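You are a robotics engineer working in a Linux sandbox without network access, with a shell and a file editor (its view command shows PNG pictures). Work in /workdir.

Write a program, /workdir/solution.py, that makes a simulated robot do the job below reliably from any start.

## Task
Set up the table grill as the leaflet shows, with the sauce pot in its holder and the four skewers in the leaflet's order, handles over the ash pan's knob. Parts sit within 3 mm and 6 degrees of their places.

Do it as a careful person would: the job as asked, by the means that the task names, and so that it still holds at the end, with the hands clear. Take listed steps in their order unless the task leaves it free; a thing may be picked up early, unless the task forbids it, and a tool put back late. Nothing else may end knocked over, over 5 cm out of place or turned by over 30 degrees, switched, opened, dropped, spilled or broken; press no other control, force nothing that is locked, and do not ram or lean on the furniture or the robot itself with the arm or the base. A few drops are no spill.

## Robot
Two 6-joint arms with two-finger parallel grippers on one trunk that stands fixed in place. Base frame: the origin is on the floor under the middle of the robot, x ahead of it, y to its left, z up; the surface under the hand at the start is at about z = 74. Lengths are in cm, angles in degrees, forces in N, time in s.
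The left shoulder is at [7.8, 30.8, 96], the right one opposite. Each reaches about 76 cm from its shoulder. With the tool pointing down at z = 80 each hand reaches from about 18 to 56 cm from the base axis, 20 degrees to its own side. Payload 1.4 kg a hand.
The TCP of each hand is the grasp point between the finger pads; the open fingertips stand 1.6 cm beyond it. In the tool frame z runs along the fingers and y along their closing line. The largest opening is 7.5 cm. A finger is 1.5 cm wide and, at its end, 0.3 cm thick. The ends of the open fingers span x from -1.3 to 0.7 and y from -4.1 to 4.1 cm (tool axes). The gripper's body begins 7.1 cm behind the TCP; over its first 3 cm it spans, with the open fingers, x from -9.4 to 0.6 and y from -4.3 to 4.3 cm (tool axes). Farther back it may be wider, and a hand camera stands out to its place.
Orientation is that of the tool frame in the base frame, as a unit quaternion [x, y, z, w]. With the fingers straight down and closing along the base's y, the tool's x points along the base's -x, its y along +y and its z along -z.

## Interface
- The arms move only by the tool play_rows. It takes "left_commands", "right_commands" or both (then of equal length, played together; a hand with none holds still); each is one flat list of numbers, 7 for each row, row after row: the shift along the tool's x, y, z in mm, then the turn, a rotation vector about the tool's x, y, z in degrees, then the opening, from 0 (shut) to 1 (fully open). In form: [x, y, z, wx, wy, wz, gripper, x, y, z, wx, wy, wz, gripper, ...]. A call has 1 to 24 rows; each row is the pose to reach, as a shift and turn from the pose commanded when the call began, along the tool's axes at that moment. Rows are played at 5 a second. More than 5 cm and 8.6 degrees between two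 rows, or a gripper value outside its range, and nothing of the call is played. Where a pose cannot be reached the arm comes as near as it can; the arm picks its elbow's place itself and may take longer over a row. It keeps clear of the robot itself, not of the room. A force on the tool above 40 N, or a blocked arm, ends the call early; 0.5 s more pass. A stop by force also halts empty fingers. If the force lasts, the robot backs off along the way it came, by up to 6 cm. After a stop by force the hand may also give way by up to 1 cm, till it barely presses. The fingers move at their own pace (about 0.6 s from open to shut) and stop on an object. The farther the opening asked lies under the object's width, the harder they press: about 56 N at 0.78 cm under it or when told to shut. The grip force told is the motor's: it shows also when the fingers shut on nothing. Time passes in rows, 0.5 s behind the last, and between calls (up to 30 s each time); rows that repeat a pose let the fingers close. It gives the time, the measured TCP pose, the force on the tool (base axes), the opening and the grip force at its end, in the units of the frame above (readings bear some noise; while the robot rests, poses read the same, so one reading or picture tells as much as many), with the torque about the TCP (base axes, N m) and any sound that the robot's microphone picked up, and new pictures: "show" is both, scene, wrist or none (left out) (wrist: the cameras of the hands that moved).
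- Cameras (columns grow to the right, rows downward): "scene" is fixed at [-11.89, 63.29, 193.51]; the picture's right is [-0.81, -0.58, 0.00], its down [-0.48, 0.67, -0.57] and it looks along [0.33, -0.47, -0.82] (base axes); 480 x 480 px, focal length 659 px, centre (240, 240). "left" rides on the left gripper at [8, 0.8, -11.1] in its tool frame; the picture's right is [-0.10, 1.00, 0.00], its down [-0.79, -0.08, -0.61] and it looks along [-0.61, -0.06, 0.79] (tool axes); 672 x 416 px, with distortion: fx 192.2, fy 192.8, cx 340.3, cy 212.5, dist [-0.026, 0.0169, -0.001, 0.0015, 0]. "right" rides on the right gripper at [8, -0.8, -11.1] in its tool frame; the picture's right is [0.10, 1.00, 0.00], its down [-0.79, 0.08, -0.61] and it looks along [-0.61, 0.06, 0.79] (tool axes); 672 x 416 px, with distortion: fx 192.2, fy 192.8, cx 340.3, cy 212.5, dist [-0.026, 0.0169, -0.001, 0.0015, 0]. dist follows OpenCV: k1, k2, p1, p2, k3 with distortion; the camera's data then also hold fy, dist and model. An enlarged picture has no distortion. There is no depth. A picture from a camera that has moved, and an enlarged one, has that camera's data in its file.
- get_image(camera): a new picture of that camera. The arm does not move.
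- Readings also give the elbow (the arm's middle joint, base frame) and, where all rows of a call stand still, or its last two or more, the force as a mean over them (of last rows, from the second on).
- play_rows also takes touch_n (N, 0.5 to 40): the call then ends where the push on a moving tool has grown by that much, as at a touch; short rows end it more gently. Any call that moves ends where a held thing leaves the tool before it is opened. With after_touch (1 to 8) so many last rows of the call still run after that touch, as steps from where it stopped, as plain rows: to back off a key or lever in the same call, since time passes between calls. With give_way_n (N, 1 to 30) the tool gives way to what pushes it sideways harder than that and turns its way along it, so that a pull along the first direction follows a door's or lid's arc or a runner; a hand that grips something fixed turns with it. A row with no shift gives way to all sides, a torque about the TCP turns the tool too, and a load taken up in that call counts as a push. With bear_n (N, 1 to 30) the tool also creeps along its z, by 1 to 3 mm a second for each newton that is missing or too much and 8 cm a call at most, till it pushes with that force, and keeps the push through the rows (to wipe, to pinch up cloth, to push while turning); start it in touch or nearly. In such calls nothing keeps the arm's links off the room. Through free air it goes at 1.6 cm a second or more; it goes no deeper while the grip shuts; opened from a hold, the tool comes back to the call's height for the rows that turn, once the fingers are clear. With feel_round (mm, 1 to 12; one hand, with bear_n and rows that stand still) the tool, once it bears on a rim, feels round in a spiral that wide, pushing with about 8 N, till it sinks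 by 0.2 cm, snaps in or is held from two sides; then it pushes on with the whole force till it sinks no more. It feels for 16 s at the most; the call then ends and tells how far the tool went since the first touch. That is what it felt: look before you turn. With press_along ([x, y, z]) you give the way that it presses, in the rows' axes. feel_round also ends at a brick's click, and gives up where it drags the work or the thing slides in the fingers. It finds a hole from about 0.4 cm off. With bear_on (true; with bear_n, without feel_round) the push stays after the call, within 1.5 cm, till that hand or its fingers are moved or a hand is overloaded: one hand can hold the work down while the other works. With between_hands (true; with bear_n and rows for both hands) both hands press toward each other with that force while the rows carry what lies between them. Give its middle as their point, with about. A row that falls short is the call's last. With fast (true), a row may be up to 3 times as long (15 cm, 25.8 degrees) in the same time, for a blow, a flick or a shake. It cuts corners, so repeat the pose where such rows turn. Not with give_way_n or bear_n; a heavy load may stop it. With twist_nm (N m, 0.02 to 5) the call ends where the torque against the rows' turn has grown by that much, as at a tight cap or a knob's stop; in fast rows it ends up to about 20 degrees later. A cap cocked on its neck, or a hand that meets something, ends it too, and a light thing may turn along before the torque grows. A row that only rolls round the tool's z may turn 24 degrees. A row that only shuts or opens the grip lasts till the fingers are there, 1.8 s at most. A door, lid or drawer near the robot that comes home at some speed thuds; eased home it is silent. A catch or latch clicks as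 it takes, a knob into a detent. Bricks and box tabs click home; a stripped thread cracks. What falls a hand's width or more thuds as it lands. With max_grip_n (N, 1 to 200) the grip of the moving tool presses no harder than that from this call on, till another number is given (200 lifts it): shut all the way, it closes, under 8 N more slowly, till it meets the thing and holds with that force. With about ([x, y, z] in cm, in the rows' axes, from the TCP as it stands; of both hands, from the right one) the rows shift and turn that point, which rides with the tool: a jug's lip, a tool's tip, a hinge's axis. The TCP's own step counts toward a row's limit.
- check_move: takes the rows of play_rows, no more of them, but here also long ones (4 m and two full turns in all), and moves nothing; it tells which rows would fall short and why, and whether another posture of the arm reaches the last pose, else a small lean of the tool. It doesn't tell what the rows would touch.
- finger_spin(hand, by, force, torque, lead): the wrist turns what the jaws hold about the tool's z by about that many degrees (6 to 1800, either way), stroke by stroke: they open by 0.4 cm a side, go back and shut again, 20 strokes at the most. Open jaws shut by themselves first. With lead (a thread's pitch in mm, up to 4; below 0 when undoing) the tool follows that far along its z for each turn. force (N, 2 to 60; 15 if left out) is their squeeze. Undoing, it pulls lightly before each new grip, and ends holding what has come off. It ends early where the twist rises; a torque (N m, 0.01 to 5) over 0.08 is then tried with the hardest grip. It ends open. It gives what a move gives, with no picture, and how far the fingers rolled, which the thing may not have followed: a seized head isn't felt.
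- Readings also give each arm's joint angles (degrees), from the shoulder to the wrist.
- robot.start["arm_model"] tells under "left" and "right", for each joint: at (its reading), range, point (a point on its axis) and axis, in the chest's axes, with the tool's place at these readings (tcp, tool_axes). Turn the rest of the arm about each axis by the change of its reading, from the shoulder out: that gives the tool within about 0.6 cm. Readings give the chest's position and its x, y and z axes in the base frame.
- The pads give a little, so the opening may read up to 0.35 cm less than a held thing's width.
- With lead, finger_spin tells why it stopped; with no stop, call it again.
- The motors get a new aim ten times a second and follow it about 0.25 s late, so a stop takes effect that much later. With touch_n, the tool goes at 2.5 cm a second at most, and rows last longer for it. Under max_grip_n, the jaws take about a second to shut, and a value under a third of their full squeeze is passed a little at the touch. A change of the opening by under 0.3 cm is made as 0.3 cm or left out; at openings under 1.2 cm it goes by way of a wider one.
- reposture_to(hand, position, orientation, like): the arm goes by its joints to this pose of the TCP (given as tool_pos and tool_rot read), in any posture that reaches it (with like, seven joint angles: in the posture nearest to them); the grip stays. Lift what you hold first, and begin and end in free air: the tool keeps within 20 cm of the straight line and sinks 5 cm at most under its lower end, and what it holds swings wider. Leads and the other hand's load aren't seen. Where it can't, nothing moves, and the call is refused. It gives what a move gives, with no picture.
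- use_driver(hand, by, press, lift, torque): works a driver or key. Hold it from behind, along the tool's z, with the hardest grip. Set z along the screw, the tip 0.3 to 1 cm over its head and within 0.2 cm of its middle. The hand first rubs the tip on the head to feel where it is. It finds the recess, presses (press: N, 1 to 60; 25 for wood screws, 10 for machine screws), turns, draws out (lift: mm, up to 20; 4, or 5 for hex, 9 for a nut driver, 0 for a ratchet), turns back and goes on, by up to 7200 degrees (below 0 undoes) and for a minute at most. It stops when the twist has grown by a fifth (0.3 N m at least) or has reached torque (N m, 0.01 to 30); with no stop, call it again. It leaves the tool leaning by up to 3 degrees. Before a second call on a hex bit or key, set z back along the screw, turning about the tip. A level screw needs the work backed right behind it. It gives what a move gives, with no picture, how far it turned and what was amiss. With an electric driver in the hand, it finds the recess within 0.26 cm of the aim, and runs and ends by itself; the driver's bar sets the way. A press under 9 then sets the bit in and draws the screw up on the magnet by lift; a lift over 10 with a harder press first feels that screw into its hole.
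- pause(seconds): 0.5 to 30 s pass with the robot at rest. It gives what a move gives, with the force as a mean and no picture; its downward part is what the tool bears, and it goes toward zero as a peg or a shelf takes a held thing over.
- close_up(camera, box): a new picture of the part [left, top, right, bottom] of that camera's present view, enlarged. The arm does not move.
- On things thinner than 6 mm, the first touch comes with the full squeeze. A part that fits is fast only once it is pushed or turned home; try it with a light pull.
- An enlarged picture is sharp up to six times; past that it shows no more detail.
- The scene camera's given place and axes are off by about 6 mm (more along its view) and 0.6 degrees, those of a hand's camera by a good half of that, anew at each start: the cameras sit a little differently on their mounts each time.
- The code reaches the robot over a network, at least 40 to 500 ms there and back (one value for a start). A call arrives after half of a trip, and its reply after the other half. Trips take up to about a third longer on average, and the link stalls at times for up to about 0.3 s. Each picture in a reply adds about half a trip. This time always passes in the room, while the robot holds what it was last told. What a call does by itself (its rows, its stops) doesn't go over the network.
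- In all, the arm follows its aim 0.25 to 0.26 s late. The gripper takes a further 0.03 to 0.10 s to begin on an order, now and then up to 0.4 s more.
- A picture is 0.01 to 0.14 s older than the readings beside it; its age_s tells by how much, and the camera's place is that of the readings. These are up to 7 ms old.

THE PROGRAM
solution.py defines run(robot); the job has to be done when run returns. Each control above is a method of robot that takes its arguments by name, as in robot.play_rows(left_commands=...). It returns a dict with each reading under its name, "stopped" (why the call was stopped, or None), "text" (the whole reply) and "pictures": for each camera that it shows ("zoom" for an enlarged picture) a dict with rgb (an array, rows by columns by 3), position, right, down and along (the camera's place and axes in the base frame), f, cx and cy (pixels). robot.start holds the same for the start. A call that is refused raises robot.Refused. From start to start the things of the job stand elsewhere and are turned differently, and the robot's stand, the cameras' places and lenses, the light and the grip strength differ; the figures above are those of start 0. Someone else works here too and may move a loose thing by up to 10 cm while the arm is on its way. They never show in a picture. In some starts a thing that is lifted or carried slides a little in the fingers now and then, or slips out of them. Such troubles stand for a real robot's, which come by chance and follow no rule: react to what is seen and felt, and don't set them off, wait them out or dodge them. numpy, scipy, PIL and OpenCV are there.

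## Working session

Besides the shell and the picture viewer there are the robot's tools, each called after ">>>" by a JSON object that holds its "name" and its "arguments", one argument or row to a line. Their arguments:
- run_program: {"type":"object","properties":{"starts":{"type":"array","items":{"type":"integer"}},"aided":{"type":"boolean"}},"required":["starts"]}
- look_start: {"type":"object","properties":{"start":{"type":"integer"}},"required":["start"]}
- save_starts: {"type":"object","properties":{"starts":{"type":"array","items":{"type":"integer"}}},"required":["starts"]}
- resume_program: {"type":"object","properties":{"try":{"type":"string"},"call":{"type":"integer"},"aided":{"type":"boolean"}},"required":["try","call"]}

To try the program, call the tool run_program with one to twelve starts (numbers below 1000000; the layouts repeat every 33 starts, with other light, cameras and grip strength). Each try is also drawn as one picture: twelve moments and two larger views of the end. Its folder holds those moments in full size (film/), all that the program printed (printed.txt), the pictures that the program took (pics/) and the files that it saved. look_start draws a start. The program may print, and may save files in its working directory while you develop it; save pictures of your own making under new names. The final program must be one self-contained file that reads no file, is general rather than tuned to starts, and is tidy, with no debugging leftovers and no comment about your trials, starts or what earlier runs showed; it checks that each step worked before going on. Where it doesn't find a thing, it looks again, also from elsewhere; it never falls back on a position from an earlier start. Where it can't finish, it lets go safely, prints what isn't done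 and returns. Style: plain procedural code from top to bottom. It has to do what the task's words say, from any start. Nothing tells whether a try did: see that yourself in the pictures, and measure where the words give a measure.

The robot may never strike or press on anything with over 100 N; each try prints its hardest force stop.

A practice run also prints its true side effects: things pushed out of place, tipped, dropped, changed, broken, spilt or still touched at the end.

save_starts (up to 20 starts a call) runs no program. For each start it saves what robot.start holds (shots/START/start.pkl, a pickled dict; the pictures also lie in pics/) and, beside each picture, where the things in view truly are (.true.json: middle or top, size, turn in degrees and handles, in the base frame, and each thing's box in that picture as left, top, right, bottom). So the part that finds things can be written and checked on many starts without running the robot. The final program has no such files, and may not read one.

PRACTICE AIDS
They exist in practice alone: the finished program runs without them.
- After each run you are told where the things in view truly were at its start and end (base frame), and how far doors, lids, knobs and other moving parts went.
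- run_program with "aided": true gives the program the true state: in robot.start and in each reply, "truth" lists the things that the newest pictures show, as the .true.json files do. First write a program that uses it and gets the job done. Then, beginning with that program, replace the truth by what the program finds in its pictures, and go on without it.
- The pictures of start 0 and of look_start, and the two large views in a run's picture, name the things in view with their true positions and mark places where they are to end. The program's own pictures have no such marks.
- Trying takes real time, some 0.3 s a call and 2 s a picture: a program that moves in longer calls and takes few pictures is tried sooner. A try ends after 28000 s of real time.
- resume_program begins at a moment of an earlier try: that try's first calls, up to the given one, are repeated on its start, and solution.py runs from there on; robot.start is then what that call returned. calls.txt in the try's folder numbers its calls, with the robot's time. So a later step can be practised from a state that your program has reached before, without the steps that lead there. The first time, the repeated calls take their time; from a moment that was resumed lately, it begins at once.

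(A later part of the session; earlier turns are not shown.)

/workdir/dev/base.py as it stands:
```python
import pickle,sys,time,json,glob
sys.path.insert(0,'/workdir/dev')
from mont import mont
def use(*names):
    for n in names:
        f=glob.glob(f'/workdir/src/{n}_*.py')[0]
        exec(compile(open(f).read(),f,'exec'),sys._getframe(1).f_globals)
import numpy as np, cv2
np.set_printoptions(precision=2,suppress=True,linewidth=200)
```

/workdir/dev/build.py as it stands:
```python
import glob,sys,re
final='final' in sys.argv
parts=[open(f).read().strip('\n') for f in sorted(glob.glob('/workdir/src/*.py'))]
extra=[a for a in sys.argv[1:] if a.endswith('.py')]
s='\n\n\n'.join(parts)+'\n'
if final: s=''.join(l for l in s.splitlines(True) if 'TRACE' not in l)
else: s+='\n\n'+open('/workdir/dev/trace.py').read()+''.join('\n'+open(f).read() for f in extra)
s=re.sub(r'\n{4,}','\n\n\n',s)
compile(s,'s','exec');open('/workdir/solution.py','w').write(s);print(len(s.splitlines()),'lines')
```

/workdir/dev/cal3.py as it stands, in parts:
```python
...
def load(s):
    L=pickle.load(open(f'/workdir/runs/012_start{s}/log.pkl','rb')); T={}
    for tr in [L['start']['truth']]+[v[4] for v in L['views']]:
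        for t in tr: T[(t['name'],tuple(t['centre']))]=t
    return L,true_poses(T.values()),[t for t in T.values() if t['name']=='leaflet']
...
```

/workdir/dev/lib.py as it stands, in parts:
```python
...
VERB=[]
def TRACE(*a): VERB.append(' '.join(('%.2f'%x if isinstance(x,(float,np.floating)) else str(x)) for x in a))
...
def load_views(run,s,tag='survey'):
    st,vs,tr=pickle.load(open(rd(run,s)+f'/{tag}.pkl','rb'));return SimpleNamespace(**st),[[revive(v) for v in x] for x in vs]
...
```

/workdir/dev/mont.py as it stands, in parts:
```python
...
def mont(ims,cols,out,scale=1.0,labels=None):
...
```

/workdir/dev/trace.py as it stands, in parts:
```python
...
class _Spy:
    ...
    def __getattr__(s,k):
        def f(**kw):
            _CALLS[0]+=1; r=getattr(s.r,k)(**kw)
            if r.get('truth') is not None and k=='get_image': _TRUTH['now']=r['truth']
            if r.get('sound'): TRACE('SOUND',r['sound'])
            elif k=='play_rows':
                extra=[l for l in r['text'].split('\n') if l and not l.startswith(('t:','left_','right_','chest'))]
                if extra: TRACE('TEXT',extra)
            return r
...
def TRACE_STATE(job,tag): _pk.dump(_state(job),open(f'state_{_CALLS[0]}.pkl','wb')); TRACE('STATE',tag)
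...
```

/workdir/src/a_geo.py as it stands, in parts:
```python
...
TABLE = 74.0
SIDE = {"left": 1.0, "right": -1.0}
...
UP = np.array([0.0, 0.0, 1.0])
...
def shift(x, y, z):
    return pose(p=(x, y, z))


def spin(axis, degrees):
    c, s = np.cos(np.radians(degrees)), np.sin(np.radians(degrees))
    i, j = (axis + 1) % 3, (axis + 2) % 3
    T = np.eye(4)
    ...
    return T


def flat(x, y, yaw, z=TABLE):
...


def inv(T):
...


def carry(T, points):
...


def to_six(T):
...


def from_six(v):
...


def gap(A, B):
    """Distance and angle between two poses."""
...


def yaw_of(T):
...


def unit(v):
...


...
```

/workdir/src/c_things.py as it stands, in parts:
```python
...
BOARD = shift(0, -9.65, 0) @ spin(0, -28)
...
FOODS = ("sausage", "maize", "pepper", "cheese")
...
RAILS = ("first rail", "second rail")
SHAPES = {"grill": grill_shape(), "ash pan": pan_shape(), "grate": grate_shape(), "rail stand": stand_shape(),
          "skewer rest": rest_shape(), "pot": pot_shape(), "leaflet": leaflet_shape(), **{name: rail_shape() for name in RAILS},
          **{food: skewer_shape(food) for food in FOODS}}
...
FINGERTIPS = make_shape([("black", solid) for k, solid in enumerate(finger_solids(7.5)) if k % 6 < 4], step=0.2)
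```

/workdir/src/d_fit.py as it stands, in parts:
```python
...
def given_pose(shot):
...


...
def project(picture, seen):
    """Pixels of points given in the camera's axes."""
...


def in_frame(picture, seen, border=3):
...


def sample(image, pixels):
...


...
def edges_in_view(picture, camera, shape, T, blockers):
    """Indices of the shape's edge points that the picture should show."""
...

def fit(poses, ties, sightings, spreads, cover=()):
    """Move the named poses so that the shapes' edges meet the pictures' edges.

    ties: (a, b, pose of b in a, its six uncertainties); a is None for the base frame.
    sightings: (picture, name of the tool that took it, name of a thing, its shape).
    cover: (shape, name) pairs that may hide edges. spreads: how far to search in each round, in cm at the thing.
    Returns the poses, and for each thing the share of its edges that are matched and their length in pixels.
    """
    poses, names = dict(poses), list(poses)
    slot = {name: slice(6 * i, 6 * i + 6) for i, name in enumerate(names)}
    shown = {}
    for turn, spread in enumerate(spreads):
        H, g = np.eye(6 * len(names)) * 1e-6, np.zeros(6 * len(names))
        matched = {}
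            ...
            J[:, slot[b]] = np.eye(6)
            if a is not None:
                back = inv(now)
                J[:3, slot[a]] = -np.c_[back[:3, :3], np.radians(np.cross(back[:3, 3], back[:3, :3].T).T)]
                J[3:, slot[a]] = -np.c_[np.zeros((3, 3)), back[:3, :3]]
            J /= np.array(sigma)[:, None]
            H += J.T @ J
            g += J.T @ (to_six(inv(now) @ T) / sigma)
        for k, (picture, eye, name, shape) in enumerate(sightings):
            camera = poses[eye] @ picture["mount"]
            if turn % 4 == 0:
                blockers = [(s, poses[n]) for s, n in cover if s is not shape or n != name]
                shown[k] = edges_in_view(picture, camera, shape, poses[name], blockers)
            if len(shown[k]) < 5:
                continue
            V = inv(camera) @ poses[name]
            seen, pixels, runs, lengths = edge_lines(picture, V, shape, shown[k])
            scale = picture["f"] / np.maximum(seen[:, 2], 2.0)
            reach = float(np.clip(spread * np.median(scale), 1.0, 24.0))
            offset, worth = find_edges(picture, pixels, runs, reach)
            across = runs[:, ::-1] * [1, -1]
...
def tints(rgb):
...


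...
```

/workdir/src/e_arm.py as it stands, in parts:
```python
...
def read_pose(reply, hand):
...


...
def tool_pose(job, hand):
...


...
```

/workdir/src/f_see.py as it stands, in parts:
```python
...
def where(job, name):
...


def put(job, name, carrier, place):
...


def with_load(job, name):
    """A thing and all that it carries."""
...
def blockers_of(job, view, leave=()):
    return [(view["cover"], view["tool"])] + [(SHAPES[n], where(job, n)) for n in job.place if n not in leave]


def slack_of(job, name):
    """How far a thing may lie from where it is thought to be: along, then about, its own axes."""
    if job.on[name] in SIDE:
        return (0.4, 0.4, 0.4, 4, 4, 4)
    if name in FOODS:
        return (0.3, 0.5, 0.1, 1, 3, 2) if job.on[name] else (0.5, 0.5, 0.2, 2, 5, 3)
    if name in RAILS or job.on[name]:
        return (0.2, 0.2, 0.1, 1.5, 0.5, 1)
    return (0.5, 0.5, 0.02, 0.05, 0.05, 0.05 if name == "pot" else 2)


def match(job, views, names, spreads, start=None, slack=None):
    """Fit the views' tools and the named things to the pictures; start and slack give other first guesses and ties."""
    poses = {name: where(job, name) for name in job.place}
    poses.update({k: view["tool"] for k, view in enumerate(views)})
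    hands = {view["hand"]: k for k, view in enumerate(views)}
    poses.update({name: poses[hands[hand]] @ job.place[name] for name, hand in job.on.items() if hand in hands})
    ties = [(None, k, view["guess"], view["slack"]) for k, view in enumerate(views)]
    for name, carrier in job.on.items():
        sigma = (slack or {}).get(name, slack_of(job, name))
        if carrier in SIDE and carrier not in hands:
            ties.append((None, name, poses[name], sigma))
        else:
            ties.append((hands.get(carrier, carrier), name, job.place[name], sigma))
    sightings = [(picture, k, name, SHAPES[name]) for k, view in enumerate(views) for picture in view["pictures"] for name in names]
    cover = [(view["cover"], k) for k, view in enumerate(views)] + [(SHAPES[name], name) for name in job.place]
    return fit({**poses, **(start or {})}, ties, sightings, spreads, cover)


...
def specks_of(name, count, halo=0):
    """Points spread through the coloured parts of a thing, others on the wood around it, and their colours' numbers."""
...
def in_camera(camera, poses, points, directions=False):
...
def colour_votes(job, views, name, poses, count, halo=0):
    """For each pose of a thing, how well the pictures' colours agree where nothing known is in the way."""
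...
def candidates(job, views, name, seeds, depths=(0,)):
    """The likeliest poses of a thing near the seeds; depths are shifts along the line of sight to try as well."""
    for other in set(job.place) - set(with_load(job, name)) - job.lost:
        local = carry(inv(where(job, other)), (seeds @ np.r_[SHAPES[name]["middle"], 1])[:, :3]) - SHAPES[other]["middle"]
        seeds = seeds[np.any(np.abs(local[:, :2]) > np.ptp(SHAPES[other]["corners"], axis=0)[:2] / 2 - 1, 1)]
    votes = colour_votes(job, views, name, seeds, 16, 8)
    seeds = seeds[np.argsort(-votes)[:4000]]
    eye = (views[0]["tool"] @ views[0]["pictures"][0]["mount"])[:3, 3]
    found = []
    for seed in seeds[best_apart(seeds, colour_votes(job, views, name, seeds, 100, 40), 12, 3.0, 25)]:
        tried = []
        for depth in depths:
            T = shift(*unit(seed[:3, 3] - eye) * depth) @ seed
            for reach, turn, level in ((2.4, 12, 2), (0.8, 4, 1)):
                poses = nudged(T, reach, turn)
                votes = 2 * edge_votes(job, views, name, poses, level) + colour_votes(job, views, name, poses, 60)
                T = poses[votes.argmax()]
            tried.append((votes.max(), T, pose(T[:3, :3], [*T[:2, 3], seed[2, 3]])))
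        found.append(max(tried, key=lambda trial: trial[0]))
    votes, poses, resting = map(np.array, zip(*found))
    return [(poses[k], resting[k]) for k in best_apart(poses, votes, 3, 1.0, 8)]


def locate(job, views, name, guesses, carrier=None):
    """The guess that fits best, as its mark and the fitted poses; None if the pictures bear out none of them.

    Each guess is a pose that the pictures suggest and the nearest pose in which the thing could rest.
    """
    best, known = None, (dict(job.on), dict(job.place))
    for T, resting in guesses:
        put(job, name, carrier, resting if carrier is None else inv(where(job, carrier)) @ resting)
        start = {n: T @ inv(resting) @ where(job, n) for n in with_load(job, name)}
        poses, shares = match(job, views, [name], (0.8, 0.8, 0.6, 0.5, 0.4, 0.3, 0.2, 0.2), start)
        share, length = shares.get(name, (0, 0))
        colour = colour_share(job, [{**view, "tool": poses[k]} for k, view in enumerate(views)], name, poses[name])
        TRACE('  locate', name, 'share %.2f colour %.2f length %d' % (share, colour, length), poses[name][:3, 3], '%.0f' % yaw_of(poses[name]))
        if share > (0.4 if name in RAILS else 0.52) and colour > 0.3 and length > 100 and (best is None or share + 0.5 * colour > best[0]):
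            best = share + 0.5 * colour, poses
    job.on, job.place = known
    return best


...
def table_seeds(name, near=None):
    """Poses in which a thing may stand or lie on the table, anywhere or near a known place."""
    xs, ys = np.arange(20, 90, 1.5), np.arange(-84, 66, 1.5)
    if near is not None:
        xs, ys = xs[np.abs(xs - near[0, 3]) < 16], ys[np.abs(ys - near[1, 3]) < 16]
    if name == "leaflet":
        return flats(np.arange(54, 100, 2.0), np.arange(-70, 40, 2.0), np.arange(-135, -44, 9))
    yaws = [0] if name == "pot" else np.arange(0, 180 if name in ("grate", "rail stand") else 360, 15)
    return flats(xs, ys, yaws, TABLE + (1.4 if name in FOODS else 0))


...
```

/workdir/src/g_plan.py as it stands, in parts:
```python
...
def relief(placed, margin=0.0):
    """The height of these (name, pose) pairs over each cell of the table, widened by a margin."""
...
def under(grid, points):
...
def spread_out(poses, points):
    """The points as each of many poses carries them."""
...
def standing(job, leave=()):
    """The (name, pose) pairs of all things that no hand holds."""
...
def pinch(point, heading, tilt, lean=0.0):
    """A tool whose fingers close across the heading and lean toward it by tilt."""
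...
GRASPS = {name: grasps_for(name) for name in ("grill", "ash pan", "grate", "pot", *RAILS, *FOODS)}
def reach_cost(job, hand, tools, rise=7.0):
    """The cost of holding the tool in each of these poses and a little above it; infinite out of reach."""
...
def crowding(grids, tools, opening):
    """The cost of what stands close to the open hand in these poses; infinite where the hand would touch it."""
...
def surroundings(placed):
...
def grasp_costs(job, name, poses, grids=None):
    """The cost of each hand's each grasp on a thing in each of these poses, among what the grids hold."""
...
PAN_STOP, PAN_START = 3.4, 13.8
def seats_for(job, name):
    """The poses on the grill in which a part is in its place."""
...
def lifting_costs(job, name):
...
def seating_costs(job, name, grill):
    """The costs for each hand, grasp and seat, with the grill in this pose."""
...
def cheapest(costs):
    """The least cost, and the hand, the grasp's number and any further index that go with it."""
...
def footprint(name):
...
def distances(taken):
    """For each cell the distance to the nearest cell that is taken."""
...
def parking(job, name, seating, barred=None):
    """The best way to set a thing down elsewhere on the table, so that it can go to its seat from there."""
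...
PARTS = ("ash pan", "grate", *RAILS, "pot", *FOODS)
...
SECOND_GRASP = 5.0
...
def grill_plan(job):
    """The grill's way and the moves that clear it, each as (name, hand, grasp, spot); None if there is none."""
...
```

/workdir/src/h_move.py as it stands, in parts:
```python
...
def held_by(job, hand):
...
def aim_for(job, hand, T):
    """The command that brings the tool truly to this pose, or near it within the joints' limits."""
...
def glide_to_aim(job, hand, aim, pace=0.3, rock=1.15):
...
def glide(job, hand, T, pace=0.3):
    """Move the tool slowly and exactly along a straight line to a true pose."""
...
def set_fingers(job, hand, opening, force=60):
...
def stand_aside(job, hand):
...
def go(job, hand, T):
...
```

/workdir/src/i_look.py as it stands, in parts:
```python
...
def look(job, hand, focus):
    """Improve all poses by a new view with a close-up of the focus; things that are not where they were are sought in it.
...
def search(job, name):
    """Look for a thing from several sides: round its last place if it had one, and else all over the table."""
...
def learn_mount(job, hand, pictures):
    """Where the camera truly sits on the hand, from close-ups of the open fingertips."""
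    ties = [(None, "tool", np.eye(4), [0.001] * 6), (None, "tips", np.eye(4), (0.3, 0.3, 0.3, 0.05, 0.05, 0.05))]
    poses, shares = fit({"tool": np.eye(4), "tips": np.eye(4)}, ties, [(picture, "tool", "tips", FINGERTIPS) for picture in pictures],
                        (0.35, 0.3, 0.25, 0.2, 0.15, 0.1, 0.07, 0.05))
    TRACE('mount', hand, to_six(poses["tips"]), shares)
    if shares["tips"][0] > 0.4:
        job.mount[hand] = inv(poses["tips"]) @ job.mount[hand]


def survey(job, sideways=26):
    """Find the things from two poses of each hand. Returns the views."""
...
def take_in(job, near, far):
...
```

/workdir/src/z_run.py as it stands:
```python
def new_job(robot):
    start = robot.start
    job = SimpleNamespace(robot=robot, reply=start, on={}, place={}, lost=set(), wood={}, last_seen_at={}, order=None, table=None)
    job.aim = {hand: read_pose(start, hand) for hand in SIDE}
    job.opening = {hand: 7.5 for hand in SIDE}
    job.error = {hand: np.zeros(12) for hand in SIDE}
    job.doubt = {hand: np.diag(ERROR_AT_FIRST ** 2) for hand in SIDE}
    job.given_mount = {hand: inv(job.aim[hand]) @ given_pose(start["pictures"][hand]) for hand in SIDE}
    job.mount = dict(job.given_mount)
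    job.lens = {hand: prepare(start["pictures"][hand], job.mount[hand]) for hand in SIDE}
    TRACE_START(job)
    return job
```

```bash
cd /workdir/src; python3 - <<'E'
p='/workdir/src/d_fit.py';s=open(p).read()
s=s.replace('''    sightings: (picture, name of the tool that took it, name of a thing, its shape).
    cover: (shape, name) pairs that may hide edges. spreads: how far to search in each round, in cm at the thing.''','''    sightings: (picture, name of the tool that took it, name of a thing, its shape, (shape, name) pairs that may hide it).
    spreads: how far to search in each round, in cm at the thing.''')
s=s.replace('def fit(poses, ties, sightings, spreads, cover=()):','def fit(poses, ties, sightings, spreads):')
s=s.replace('for k, (picture, eye, name, shape) in enumerate(sightings):','for k, (picture, eye, name, shape, cover) in enumerate(sightings):')
s=s.replace('''                blockers = [(s, poses[n]) for s, n in cover if s is not shape or n != name]
                shown[k] = edges_in_view(picture, camera, shape, poses[name], blockers)''','''                shown[k] = edges_in_view(picture, camera, shape, poses[name], [(s, poses[n]) for s, n in cover])''')
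open(p,'w').write(s)
p='/workdir/src/f_see.py';s=open(p).read()
s=s.replace('''    sightings = [(picture, k, name, SHAPES[name]) for k, view in enumerate(views) for picture in view["pictures"] for name in names]
    cover = [(view["cover"], k) for k, view in enumerate(views)] + [(SHAPES[name], name) for name in job.place]
    return fit({**poses, **(start or {})}, ties, sightings, spreads, cover)''','''    sightings = [(picture, k, name, SHAPES[name], [(view["cover"], k)] + [(SHAPES[n], n) for n in job.place if n != name and n not in job.lost])
                 for k, view in enumerate(views) for picture in view["pictures"] for name in names]
    return fit({**poses, **(start or {})}, ties, sightings, spreads)''')
s=s.replace('''for n in job.place if n not in leave]''','''for n in job.place if n not in leave and n not in job.lost]''')
s=s.replace('np.arange(-84, 66, 1.5)','np.arange(-84, 50, 1.5)')
s=s.replace('''        if share > (0.4 if name in RAILS else 0.52) and colour > 0.3 and length > 100 and (best is None or share + 0.5 * colour > best[0]):
            best = share + 0.5 * colour, poses''','''        mark = share + 0.5 * colour + 0.15 * np.log(share * length / SHAPES[name]["outline"] / 10 + 1e-6)
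        if share > 0.5 and colour > 0.25 and length > 100 and (best is None or mark > best[0]):
            best = mark, poses''')
open(p,'w').write(s)
p='/workdir/src/i_look.py';s=open(p).read()
s=s.replace('"tips", FINGERTIPS) for picture in pictures]','"tips", FINGERTIPS, ()) for picture in pictures]')
open(p,'w').write(s)
E
cd ../dev; OMP_NUM_THREADS=1 python3 det.py 13; grep -E "rest|maize" ../view/det{4,13,23,28}.txt
```

```text
0 views 4 t 18 frame 0.3 0.6  first rail 0.5 4; sausage 0.3 7; maize 0.2 6;
13 views 4 t 19 frame 0.6 0.3  leaflet 3.8 5; sausage 0.2 3; maize 0.1 5; pepper 0.2 4;
14 views 4 t 17 frame 0.4 0.2  sausage 0.5 5; maize 0.2 4;
23 views 4 t 19 frame 0.5 0.2  second rail 0.7 6; sausage 0.4 4; maize 7.1 180;
28 views 4 t 19 frame 0.1 0.2  leaflet 2.0 0; first rail 0.5 4; sausage 0.2 7; cheese 0.2 3;
4 views 4 t 24 frame 0.7 0.4  NO skewer rest; first rail 0.4 4; second rail 0.4 8; NO sausage; maize 1.6 11; pepper 2.2 7; NO cheese;
../view/det4.txt:  locate skewer rest share 0.32 colour 0.30 length 5900 [52.56 25.43 74.  ] 180
../view/det4.txt:  locate skewer rest share 0.31 colour 0.25 length 6883 [51.07 24.41 74.  ] 178
../view/det4.txt:  locate skewer rest share 0.30 colour 0.30 length 5990 [48.44 25.4  74.  ] 180
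../view/det4.txt:  locate maize share 0.57 colour 0.59 length 1556 [ 42.53 -48.05  75.68] -86
../view/det4.txt:  locate maize share 0.49 colour 0.00 length 1593 [ 42.63 -48.17  75.6 ] 93
../view/det4.txt:  locate maize share 0.39 colour 0.50 length 1613 [ 43.24 -49.62  75.48] -68
../view/det13.txt:  locate skewer rest share 0.69 colour 0.45 length 6378 [ 51.53 -45.78  74.  ] 99
../view/det13.txt:  locate skewer rest share 0.69 colour 0.49 length 6404 [ 51.53 -45.79  74.  ] -81
../view/det13.txt:  locate skewer rest share 0.31 colour 0.18 length 7249 [54.62 36.61 74.  ] 167
../view/det13.txt:  locate maize share 0.79 colour 0.06 length 1683 [ 51.15 -43.46  77.25] -81
../view/det13.txt:  locate maize share 0.70 colour 0.03 length 1419 [ 52.67 -52.91  77.26] -81
../view/det13.txt:  locate maize share 0.69 colour 0.85 length 1727 [ 60.69 -31.42  75.39] -113
../view/det13.txt:  locate maize share 0.57 colour 0.00 length 1298 [ 61.04 -31.55  75.29] 68
../view/det13.txt:  locate maize share 0.30 colour 0.07 length 1677 [ 62.2  -32.88  75.18] -88
../view/det23.txt:  locate skewer rest share 0.72 colour 0.56 length 4384 [ 34.75 -51.41  74.  ] -103
../view/det23.txt:  locate skewer rest share 0.33 colour 0.22 length 4826 [42.69 34.02 74.  ] -172
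../view/det23.txt:  locate skewer rest share 0.32 colour 0.25 length 4878 [49.33 35.18 74.  ] -172
../view/det23.txt:  locate maize share 0.81 colour 0.05 length 912 [ 35.17 -49.04  77.28] -103
../view/det23.txt:  locate maize share 0.71 colour 0.02 length 719 [ 33.15 -58.42  77.3 ] -103
../view/det23.txt:  locate maize share 0.80 colour 0.74 length 1586 [ 28.78 -32.02  75.34] 132
../view/det23.txt:  locate maize share 0.75 colour 0.00 length 1374 [ 28.78 -32.08  75.31] -48
../view/det23.txt:  locate maize share 0.57 colour 0.71 length 1635 [ 28.48 -31.47  75.4 ] 128
../view/det28.txt:  locate skewer rest share 0.65 colour 0.47 length 5989 [ 40.56 -45.89  74.  ] -104
../view/det28.txt:  locate skewer rest share 0.32 colour 0.17 length 6828 [52.88 35.19 74.  ] -178
../view/det28.txt:  locate skewer rest share 0.30 colour 0.14 length 6920 [51.81 35.23 74.  ] -178
../view/det28.txt:  locate maize share 0.78 colour 0.05 length 1353 [ 41.11 -43.91  77.28] -104
../view/det28.txt:  locate maize share 0.64 colour 0.03 length 997 [ 38.75 -53.31  77.29] -104
../view/det28.txt:  locate maize share 0.73 colour 0.67 length 813 [ 57.06 -23.54  75.39] 180
../view/det28.txt:  locate maize share 0.57 colour 0.01 length 1135 [ 57.01 -23.56  75.35] -0
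../view/det28.txt:  locate maize share 0.44 colour 0.02 length 1008 [ 56.16 -23.46  75.43] 12
```

```bash
cd /workdir/src; python3 - <<'E'
p='/workdir/src/f_see.py';s=open(p).read()
a=s.index('    for other in set(job.place) - set(with_load(job, name)) - job.lost:');b=s.index('    votes = colour_votes(job, views, name, seeds, 16, 8)')
s=s[:a]+'''    others = relief(standing(job, [name, *job.lost]))
    seeds = seeds[np.mean(under(others, in_camera(np.eye(4), seeds, specks_of(name, 16)[0])) > TABLE + 0.1, 1) < 0.15]
'''+s[b:]
s=s.replace('''return (0.3, 0.5, 0.1, 1, 3, 2) if job.on[name] else (0.5, 0.5, 0.2, 2, 5, 3)''','''return (0.3, 0.5, 0.05, 0.3, 0.2, 2) if job.on[name] else (0.5, 0.5, 0.2, 2, 2, 3)''')
open(p,'w').write(s)
E
cd ../dev; OMP_NUM_THREADS=1 python3 det.py 13; python3 - <<'E'
import json
for s in (0,4,13,23):
  for t in json.load(open(f'/workdir/shots/{s}/pics/000_scene.true.json'))['things']:
    if 'rail' in t['name'] or 'maize' in t['name']: print(s,{k:v for k,v in t.items() if k!='box'})
E
python3 - <<'E'
import sys;sys.path.insert(0,'/workdir/dev')
from lib import *
ims=[]
for s in (0,4,13,14,23,28):
    job,(near,far)=load_views(13,s);take_in(job,near,far)
    ims.append(None)
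    v=far[1];T=where(job,'leaflet')@BOARD
    u,w=np.meshgrid(np.arange(-22,22,.1),np.arange(15,-1,-.1));P=carry(inv(v['tool']@v['pictures'][0]['mount'])@T,np.stack([u,0*u,w],-1))
    im=sum(sample(p['rgb'],project(p,P))*in_frame(p,P,0)[...,None] for p in v['pictures']);ims[-1]=im[...,::-1].astype(np.uint8)
mont(ims,2,'/workdir/view/a.png',1.5)
E
```

```text
0 views 4 t 16 frame 0.3 0.6  first rail 0.5 4;
13 views 4 t 17 frame 0.6 0.3  leaflet 3.8 5; maize 0.1 3;
14 views 4 t 16 frame 0.3 0.2 
23 views 4 t 17 frame 0.5 0.2  second rail 0.7 6; maize 7.1 180;
28 views 4 t 18 frame 0.1 0.2  leaflet 2.1 0; first rail 0.5 4;
4 views 4 t 16 frame 0.6 0.3  first rail 0.4 4; second rail 0.4 7;
0 {'name': 'notched rail', 'centre': [35.1, 35.5, 77.4], 'size': [24.4, 0.8, 6.0], 'yaw': 3.0, 'tilt': 0, 'foot_top_z': [74.4, 80.4]}
0 {'name': 'notched rail', 'centre': [35.3, 31.1, 77.4], 'size': [24.4, 0.8, 6.0], 'yaw': 3.0, 'tilt': 0, 'foot_top_z': [74.4, 80.4]}
0 {'name': 'maize skewer', 'centre': [40.3, -36.7, 77.3], 'size': [3.2, 22.1, 3.2], 'yaw': -79.0, 'tilt': 0, 'foot_top_z': [75.8, 78.9]}
0 {'name': 'rail stand', 'centre': [35.2, 33.3, 75.0], 'size': [6.8, 27.0, 2.0], 'yaw': -87.0, 'tilt': 0, 'foot_top_z': [74.0, 76.0]}
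4 {'name': 'notched rail', 'centre': [50.0, 23.5, 77.4], 'size': [24.4, 0.8, 6.0], 'yaw': 0.0, 'tilt': 0, 'foot_top_z': [74.4, 80.4]}
4 {'name': 'notched rail', 'centre': [50.1, 19.1, 77.4], 'size': [24.4, 0.8, 6.0], 'yaw': 0.0, 'tilt': 0, 'foot_top_z': [74.4, 80.4]}
4 {'name': 'maize skewer', 'centre': [38.0, -47.8, 77.3], 'size': [3.2, 22.1, 3.2], 'yaw': -88.0, 'tilt': 0, 'foot_top_z': [75.8, 78.9]}
4 {'name': 'rail stand', 'centre': [50.0, 21.3, 75.0], 'size': [6.8, 27.0, 2.0], 'yaw': -90.0, 'tilt': 0, 'foot_top_z': [74.0, 76.0]}
13 {'name': 'notched rail', 'centre': [56.7, 37.6, 77.4], 'size': [24.4, 0.8, 6.0], 'yaw': -10.0, 'tilt': 0, 'foot_top_z': [74.4, 80.4]}
13 {'name': 'notched rail', 'centre': [55.9, 33.3, 77.4], 'size': [24.4, 0.8, 6.0], 'yaw': -10.0, 'tilt': 0, 'foot_top_z': [74.4, 80.4]}
13 {'name': 'maize skewer', 'centre': [56.9, -30.2, 75.4], 'size': [3.2, 22.1, 3.2], 'yaw': -113.0, 'tilt': 1, 'foot_top_z': [73.6, 77.2]}
13 {'name': 'rail stand', 'centre': [56.3, 35.4, 75.0], 'size': [6.8, 27.0, 2.0], 'yaw': -100.0, 'tilt': 0, 'foot_top_z': [74.0, 76.0]}
23 {'name': 'notched rail', 'centre': [43.6, 33.6, 77.4], 'size': [24.4, 0.8, 6.0], 'yaw': 8.0, 'tilt': 0, 'foot_top_z': [74.4, 80.4]}
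23 {'name': 'notched rail', 'centre': [44.3, 29.2, 77.4], 'size': [24.4, 0.8, 6.0], 'yaw': 8.0, 'tilt': 0, 'foot_top_z': [74.4, 80.4]}
23 {'name': 'maize skewer', 'centre': [31.0, -29.5, 75.4], 'size': [3.2, 22.1, 3.2], 'yaw': -48.0, 'tilt': 151, 'foot_top_z': [73.0, 77.8]}
23 {'name': 'rail stand', 'centre': [43.9, 31.4, 75.0], 'size': [6.8, 27.0, 2.0], 'yaw': -82.0, 'tilt': 0, 'foot_top_z': [74.0, 76.0]}
```

View /workdir/view/a.png

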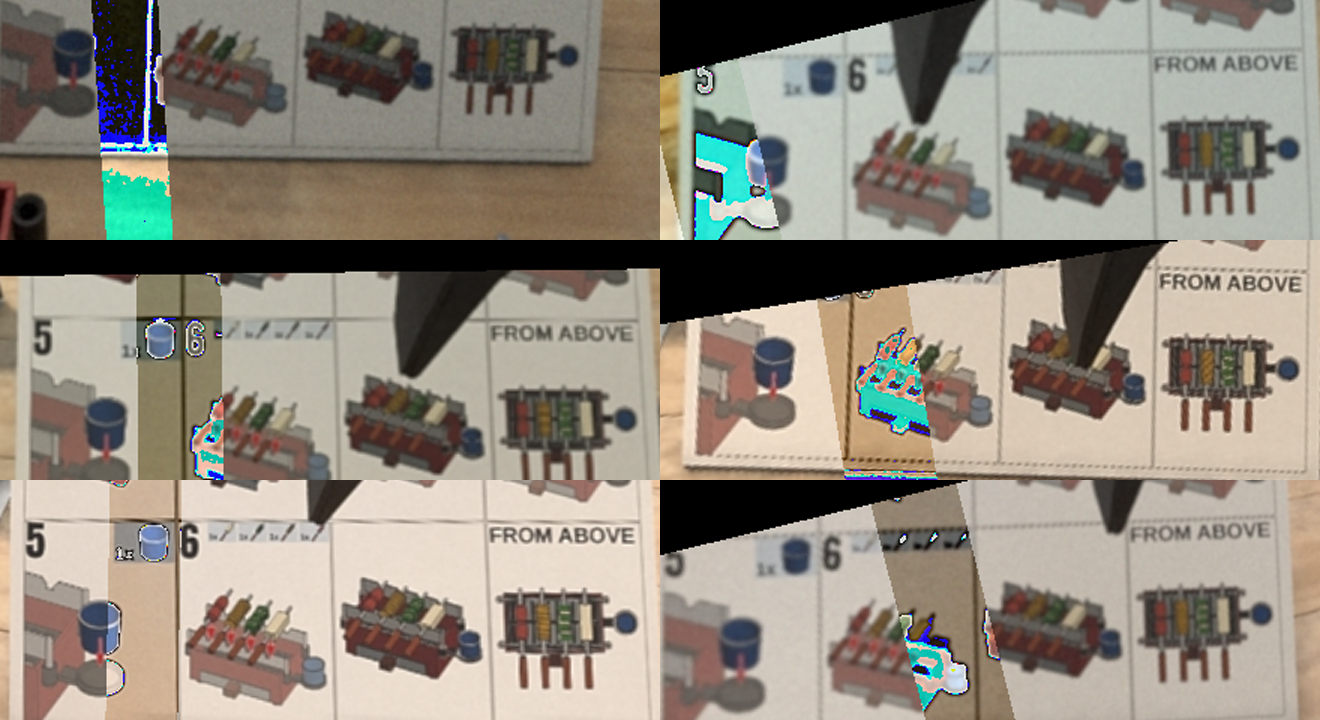

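```bash
cd /workdir/src; python3 - <<'E'
p='/workdir/src/f_see.py';s=open(p).read()
s=s.replace('''    if name in RAILS or job.on[name]:
        return (0.2, 0.2, 0.1, 1.5, 0.5, 1)''','''    if name in RAILS or job.on[name]:
        return (0.2, 0.2, 0.1, 0.3, 0.3, 1)''')
open(p,'w').write(s)
E
cat >> i_look.py <<'E'


# The foods' printed colours against the paper: brightness, red over green and green over blue (logarithms).
PRINTED = {"sausage": (-0.8, 0.45, 0.05), "maize": (-0.65, 0.2, 0.45), "pepper": (-0.9, -0.15, 0.2), "cheese": (-0.25, 0.02, 0.12)}


def printed_order(job, view, picture):
    """The four foods from left to right in the leaflet's last panel, and how badly their colours fit."""
    u, w = np.meshgrid(np.arange(7, 26, 0.1), np.arange(15, -1, -0.1))
    seen = carry(inv(view["tool"] @ picture["mount"]) @ where(job, "leaflet") @ BOARD, np.stack([u, 0 * u, w], -1))
    shown = in_frame(picture, seen)
    if shown.mean() < 0.4:
        return np.inf, None
    tint = tints(sample(picture["tones"][0], project(picture, seen)))
    paper = shown & (tint[..., 0] > np.percentile(tint[shown][:, 0], 50))
    patches = cv2.blur(tint - np.median(tint[paper], 0), (5, 13)) + 9 * ~shown[..., None]
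    misfit = {food: np.sum(((patches - colour) / [0.3, 0.1, 0.1]) ** 2, -1) for food, colour in PRINTED.items()}
    best = min((sum(misfit[food][:, k * step:k * step + 130] for k, food in enumerate(order)).min(), order)
               for order in itertools.permutations(FOODS) for step in range(12, 18))
    TRACE('order', best)
    return best
E
cd ../dev; cat > t.py <<'E'
from lib import *
for s in (0,4,13,14,23,28):
    job,(near,far)=load_views(13,s);views=take_in(job,near,far);VERB.clear()
    for v in views:
        for p in v['pictures']:
            m,o=printed_order(job,v,p)
            if o: print(s,v['hand'],'%.1f'%m,o)
E
OMP_NUM_THREADS=1 python3 t.py
```

```text
0 left 1.0 ('sausage', 'maize', 'pepper', 'cheese')
0 right 1.0 ('sausage', 'maize', 'pepper', 'cheese')
4 left 1.2 ('sausage', 'maize', 'pepper', 'cheese')
4 right 0.7 ('sausage', 'maize', 'pepper', 'cheese')
13 right 0.6 ('sausage', 'maize', 'pepper', 'cheese')
14 left 0.8 ('sausage', 'maize', 'pepper', 'cheese')
14 right 0.6 ('sausage', 'maize', 'pepper', 'cheese')
23 left 2.3 ('sausage', 'maize', 'pepper', 'cheese')
23 right 0.7 ('sausage', 'maize', 'pepper', 'cheese')
28 left 0.9 ('sausage', 'maize', 'pepper', 'cheese')
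28 right 0.7 ('sausage', 'maize', 'pepper', 'cheese')
```

```bash
cd /workdir/src; python3 - <<'E'
p='/workdir/src/f_see.py';s=open(p).read()
s=s.replace('''    if job.on[name] in SIDE:
        return (0.4, 0.4, 0.4, 4, 4, 4)
''','''    if job.on[name] in SIDE:
        return (0.1, 0.03, 0.1, 0.3, 0.7, 0.3)
''')
s=s.replace('''"""How far a thing may lie from where it is thought to be: along, then about, its own axes."""''','''"""How far a thing may lie from where it is thought to be: along, then about, its own axes or those of its hand."""''')
s=s.replace('''        if carrier in SIDE and carrier not in hands:
            ties.append((None, name, poses[name], sigma))
        else:
            ties.append((hands.get(carrier, carrier), name, job.place[name], sigma))''','''        if carrier in hands:
            ties.append((name, hands[carrier], inv(job.place[name]), sigma))
        else:
            ties.append((None, name, poses[name], sigma) if carrier in SIDE else (carrier, name, job.place[name], sigma))''')
open(p,'w').write(s)
E
cat > j_work.py <<'E'
# ---------------------------------------------------------------- taking things and letting them go

def goal(job, hand, base, T, rise=0.0):
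    """The tool's pose that brings its load, or the empty tool, above the pose T on a base thing (None for the table)."""
    load = held_by(job, hand)
    return shift(0, 0, rise) @ (where(job, base) @ T if base else T) @ (inv(job.place[load]) if load else np.eye(4))


def home_in(job, hand, base, T, rise, within=(0.1, 0.7), tries=4):
    """Move to that goal, then look and correct until it is reached. Returns the distance and angle that are left."""
    load = held_by(job, hand)
    focus = [name for name in (base, load) if name]
    for turn in range(tries):
        target = goal(job, hand, base, T, rise)
        glide(job, hand, target, 0.5 if gap(tool_pose(job, hand), target)[0] > 3 else 0.3)
        watch(job, hand, focus)
        held = job.place[load] if load else np.eye(4)
        left = np.array(gap(tool_pose(job, hand) @ held, goal(job, hand, base, T, rise) @ held))
        TRACE('home', base, load, rise, to_six(inv(goal(job, hand, base, T, rise) @ held) @ tool_pose(job, hand) @ held), 'lag', to_six(read_pose(job.reply, hand) @ inv(job.aim[hand]))[3:], read_pose(job.reply, hand)[:3, 3] - job.aim[hand][:3, 3])
        if np.all(left < within):
            break
        job.aim[hand] = read_pose(job.reply, hand)
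    return left


def watch(job, hand, focus):
    """Look, and make sure that the things in focus are where they should be."""
    seen = look(job, hand, focus)
    for name in focus:
        if name not in seen and job.on[name] != hand:
            raise RuntimeError(f"the {name} is not seen where it was")


def close_on(job, hand, name, grasp):
    job.opening[hand] = grasp["opening"]
    go(job, hand, goal(job, hand, name, grasp["pose"], 7))
    watch(job, hand, [name])
    home_in(job, hand, name, grasp["pose"], 3.6, (0.2, 1.2))
    home_in(job, hand, name, grasp["pose"], 0, (0.15, 1.0), 3)
    off = to_six(inv(tool_pose(job, hand)) @ where(job, name) @ grasp["pose"])
    width = set_fingers(job, hand, 0, 18 if name == "pot" else 60)
    TRACE('closed', name, width, off)
    if not max(0.12, grasp["width"] - 0.5) < width < grasp["width"] + 0.35:
        set_fingers(job, hand, grasp["opening"])
        raise RuntimeError(f"the fingers did not get the {name}")
    put(job, name, hand, from_six(off * [1, 0, 1, 0, 1, 0]) @ inv(grasp["pose"]))
    job.grasp[hand] = grasp


def pick(job, hand, name, grasp):
    close_on(job, hand, name, grasp)
    glide(job, hand, shift(0, 0, 3.5) @ tool_pose(job, hand), 0.25)


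def let_go(job, hand, base, T):
    """Open the fingers, with the load at the pose T on a base thing, and draw the hand up."""
    name = held_by(job, hand)
    set_fingers(job, hand, min(job.grasp[hand]["opening"], job.grasp[hand]["width"] + 1.4))
    put(job, name, base, T)
    glide(job, hand, shift(0, 0, 4.5) @ tool_pose(job, hand), 0.4)
    set_fingers(job, hand, 7.5)
    look(job, hand, [name, base] if base else [name])


def set_down(job, hand, spot):
    go(job, hand, goal(job, hand, None, spot, 6))
    watch(job, hand, [held_by(job, hand)])
    home_in(job, hand, None, spot, 1.2, (0.3, 1.5), 2)
    glide(job, hand, goal(job, hand, None, spot, -0.4))
    let_go(job, hand, None, spot)


# ---------------------------------------------------------------- the parts into their places

def lower_into(job, hand, seat):
    """Bring the load down into its seat on the grill."""
    name = held_by(job, hand)
    above = {"grate": 5.8, "pot": 1.6}.get(name, 3.0 if name in RAILS else 2.2)
    go(job, hand, goal(job, hand, "grill", seat, above + 3))
    watch(job, hand, ["grill", name])
    for _ in range(3):
        home_in(job, hand, "grill", seat, above, (0.12, 0.9))
        if home_in(job, hand, "grill", seat, 0.5, (0.1, 2.0), 3)[0] < 0.4:
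            break
    else:
        raise RuntimeError(f"the {name} does not go into its place")
    glide(job, hand, goal(job, hand, "grill", seat, -0.25), 0.15)
    let_go(job, hand, "grill", seat)


def slide_in_pan(job, hand, seat):
    before = shift(0, -PAN_START, 0.35) @ seat
    go(job, hand, goal(job, hand, "grill", before, 10))
    watch(job, hand, ["grill", "ash pan"])
    home_in(job, hand, "grill", before, 3, (0.4, 2), 2)
    home_in(job, hand, "grill", before, 0, (0.12, 0.8))
    for out in (10.5, PAN_STOP):
        if home_in(job, hand, "grill", shift(0, -out, 0.3) @ seat, 0, (0.2, 1.5), 2)[0] > 0.8:
            glide(job, hand, goal(job, hand, "grill", before))
            raise RuntimeError("the ash pan does not go into its slot")
    glide(job, hand, goal(job, hand, "grill", shift(0, -PAN_STOP, -0.1) @ seat))
    let_go(job, hand, "grill", shift(0, -PAN_STOP, 0) @ seat)


def push_pan(job):
    """Push the ash pan home by its knob, with the fingers shut."""
    out = -6.5 - job.place["ash pan"][1, 3]
    pushes = np.array([pinch((0, -10.1, 4.1), heading, tilt) for heading in (0, 180) for tilt in (0, 12, 24, 35)])
    grill, grids = where(job, "grill"), surroundings(standing(job, ["ash pan"]))
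    costs = [sum(reach_cost(job, hand, grill @ shift(0, -y, 0) @ pushes) + crowding(grids, grill @ shift(0, -y, 0) @ pushes, 0)
                 for y in (0, out + 1.5)) + np.tile([0, 0.3, 0.6, 0.9], 2) for hand in SIDE]
    cost, hand, k = cheapest(np.array(costs))
    if not np.isfinite(cost):
        raise RuntimeError("the ash pan's knob is out of reach")
    job.opening[hand] = 0
    go(job, hand, goal(job, hand, "grill", shift(0, -out - 1.5, 0) @ pushes[k], 6))
    watch(job, hand, ["grill", "ash pan"])
    home_in(job, hand, "grill", shift(0, -out - 1.5, 0) @ pushes[k], 0, (0.2, 1.5), 2)
    for beyond in (0.4, 1.0, 1.8):
        glide(job, hand, goal(job, hand, "grill", shift(0, beyond, 0) @ pushes[k]), 0.25)
        lag = (inv(where(job, "grill")) @ tool_pose(job, hand))[1, 3] - pushes[k][1, 3]
        job.place["ash pan"][1, 3] = -6.5 + min(lag, 0)
        look(job, hand, ["grill", "ash pan"])
        TRACE('push', beyond, lag, to_six(job.place["ash pan"]))
        if job.place["ash pan"][1, 3] > -6.6:
            break
    glide(job, hand, goal(job, hand, "grill", shift(0, -1.5, 0) @ pushes[k]))


def misplacement(job, name):
    """How far a part on the grill is from its nearest seat, in cm and degrees."""
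    T = job.place[name]
    seats = [seat @ spin(2, yaw_of(inv(seat) @ T)) for seat in seats_for(job, name)] if name == "pot" else seats_for(job, name)
    return min((gap(seat @ shift(*SHAPES[name]["middle"]), T @ shift(*SHAPES[name]["middle"])) for seat in seats), key=lambda g: g[0] + g[1] / 20)


def seated(job, name):
    return job.on.get(name) == "grill" and name not in job.lost and np.all(np.array(misplacement(job, name)) < (0.25, 4.5))


# ---------------------------------------------------------------- dragging the grill, and a grate that lies too far away

def resting(T):
    return flat(T[0, 3], T[1, 3], yaw_of(T))


def drag_grill(job, way):
    """Pull the grill by a wall along as much of its way as one grasp allows."""
    total = np.cumsum(grasp_costs(job, "grill", way, surroundings(standing(job, ["grill"]))), 2)
    steps = np.isfinite(total).sum(2)
    mean = np.take_along_axis(total, np.maximum(steps - 1, 0)[..., None], 2)[..., 0] / np.maximum(steps, 1)
    _, hand, k = cheapest(np.where(steps > 1, mean + 0.5 * (len(way) - steps) + 2 * (steps < len(way)), np.inf))
    count = steps[list(SIDE).index(hand), k]
    if count < 2:
        raise RuntimeError("the grill is out of reach")
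    close_on(job, hand, "grill", GRASPS["grill"][k])
    height = tool_pose(job, hand)[2, 3]
    for n, T in enumerate([*way[1:count], way[count - 1]]):
        target = T @ inv(inv(resting(where(job, "grill"))) @ tool_pose(job, hand))
        now = resting(where(job, "grill"))
        lead = resting(T @ inv(now) @ shift(0, 0, TABLE)) @ shift(0, 0, -TABLE)
        reading = read_pose(job.reply, hand)
        step = aim_for(job, hand, lead @ tool_pose(job, hand)) @ inv(reading)
        aim = step @ job.aim[hand]
        if gap(aim, step @ reading)[0] > 6:
            break
        glide_to_aim(job, hand, aim, 0.5)
        if n % 3 == 2:
            look(job, hand, ["grill"])
        TRACE('drag', n, to_six(inv(T) @ where(job, "grill")), 'lag', to_six(inv(job.aim[hand]) @ read_pose(job.reply, hand)), job.reply[hand + "_opening"], job.reply[hand + "_force"])
    glide_to_aim(job, hand, read_pose(job.reply, hand), 0.5)
    look(job, hand, ["grill"])
    let_go(job, hand, None, resting(where(job, "grill")))


def ready_grill(job):
    """Bring the grill to where its slot is free and all its places are within reach."""
    plan = grill_plan(job)
    if plan is None:
        raise RuntimeError("there is no room to work at the grill")
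    way, moves = plan
    TRACE('plan', len(way), to_six(way[-1]), [m[:2] for m in moves])
    for name, hand, grasp, spot in moves:
        pick(job, hand, name, grasp)
        set_down(job, hand, spot)
    while len(way) > 1:
        drag_grill(job, way)
        here = where(job, "grill")
        nearest = np.argmin([np.linalg.norm(gap(here, T) * np.array([1, 0.2])) for T in way])
        if nearest == 0:
            raise RuntimeError("the grill does not move")
        way = np.array([here, *way[nearest + 1:]])


def draw_grate(job):
    """Draw the grate nearer with the tips of the shut fingers between its bars."""
    here, others = where(job, "grate"), standing(job, ["grate"])
    clear, grids, best = distances(relief(others) > TABLE + 0.1), surroundings(others), (np.inf,)
    for heading in np.arange(-60, 61, 10):
        way = np.array([flat(0, 0, heading, 0) @ shift(-d, 0, 0) @ flat(0, 0, -heading, 0) @ here for d in np.arange(0, 15.0, 2)])
        room = np.minimum.accumulate(under(clear, spread_out(way[1:], footprint("grate"))).min(1))
        lifting = grasp_costs(job, "grate", way[1:], grids).min((0, 1))
        costs = np.where(room > 1, lifting + np.maximum(4 - room, 0) / 2 + np.arange(len(room)) / 12, np.inf)
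        toward = here[:3, :3].T @ unit(way[1, :3, 3] - here[:3, 3])
        tip = toward / np.abs(toward / [7.5, 3.4, 1]).max()
        for hand, tilt in itertools.product(SIDE, (30, 38, 46)):
            tools = np.array([pinch(carry(T, tip), heading, tilt) @ shift(-0.52, 0, -1.55) for T in way[[0, costs.argmin() + 1]]])
            cost = costs.min() + np.sum(reach_cost(job, hand, tools, 3) + crowding(grids, shift(0, 0, 0.3) @ tools, 0)) + tilt / 100
            if cost < best[0]:
                best = cost, hand, inv(here) @ tools[0], way[costs.argmin() + 1]
    if len(best) == 1:
        raise RuntimeError("the grate is out of reach")
    _, hand, hook, end = best
    job.opening[hand] = 0
    go(job, hand, goal(job, hand, "grate", hook, 5))
    watch(job, hand, ["grate"])
    home_in(job, hand, "grate", hook, 1.5, (0.3, 2), 2)
    start = goal(job, hand, "grate", hook)
    glide(job, hand, shift(0, 0, -0.6) @ start)
    pull = end[:3, 3] - here[:3, 3]
    glide(job, hand, shift(*pull + unit(pull) * 1.2 - 0.6 * UP) @ start, 0.3)
    glide(job, hand, shift(0, 0, 6) @ tool_pose(job, hand), 0.5)
    job.place["grate"] = shift(*pull) @ where(job, "grate")
    job.lost.add("grate")
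E
cat >> z_run.py <<'E'


def bring(job, name):
    """Take a part one step further toward its place."""
    hand = job.on[name] if job.on[name] in SIDE else None
    if name == "ash pan" and job.on[name] == "grill":
        return push_pan(job)
    seating = seating_costs(job, name, where(job, "grill"))
    cost, hand, k, seat = cheapest(lifting_costs(job, name)[..., None] + seating)
    TRACE('bring', name, cost, hand, k, seat)
    if cost > SECOND_GRASP and name not in RAILS:
        detour, *move = parking(job, name, seating)
        if detour + SECOND_GRASP < cost:
            pick(job, move[0], name, move[1])
            return set_down(job, move[0], move[2])
    if not np.isfinite(cost):
        return draw_grate(job) if name == "grate" and np.isfinite(seating.min()) else ready_grill(job)
    seat = seats_for(job, name)[seat]
    pick(job, hand, name, GRASPS[name][k])
    return slide_in_pan(job, hand, seat) if name == "ash pan" else lower_into(job, hand, seat)


def find_all(job):
    views = survey(job)
    for name in ("grill", "ash pan", "rail stand", "skewer rest", "grate", "pot", "leaflet", *RAILS, *FOODS):
        if name not in job.place:
            search(job, name)
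    misfit, job.order = min((printed_order(job, view, picture) for view in views for picture in view["pictures"]), key=lambda pair: pair[0])
    corners = np.vstack([carry(where(job, name), SHAPES[name]["corners"]) for name in job.place if name not in ("leaflet", *FOODS)])
    job.table = corners[:, 0].min() - 2, corners[:, 0].max(), corners[:, 1].min() - 2, corners[:, 1].max() + 2


def run(robot):
    job = new_job(robot)
    job.grasp = {}
    TRACE_RESUME(job)
    if not job.place:
        find_all(job)
        ready_grill(job)
    for name in PARTS:
        for attempt in range(5):
            if seated(job, name):
                break
            TRACE_STATE(job, name)
            if name in job.lost:
                search(job, name)
            bring(job, name)
        TRACE('done', name, misplacement(job, name))
    for hand in SIDE:
        stand_aside(job, hand)
E
cat >> ../dev/trace.py <<'E'
def TRACE_RESUME(job):
    import os
    if job.reply['t']>1 and os.path.exists('/workdir/dev/resume.pkl'):
        st=_pk.load(open('/workdir/dev/resume.pkl','rb'))
        for k,v in st.items():
            if k not in('reply',): setattr(job,k,v)
E
python3 - <<'E'
p='/workdir/dev/trace.py';s=open(p).read()
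s=s.replace("('t:','left_','right_','chest')","('t:','left_','right_','chest','left joints allow','right joints allow')")
open(p,'w').write(s)
p='/workdir/src/z_run.py';s=open(p).read()
s=s.replace('''    job.given_mount = {hand: inv(job.aim[hand]) @ given_pose(start["pictures"][hand]) for hand in SIDE}''','''    start = {**start, "pictures": start.get("pictures") if start["t"] < 1 else {h: robot.get_image(camera=h)["pictures"][h] for h in SIDE}}  # TRACE
    job.given_mount = {hand: inv(job.aim[hand]) @ given_pose(start["pictures"][hand]) for hand in SIDE}''')
open(p,'w').write(s)
E
cd /workdir; python3 dev/build.py
```

```text
1782 lines
```

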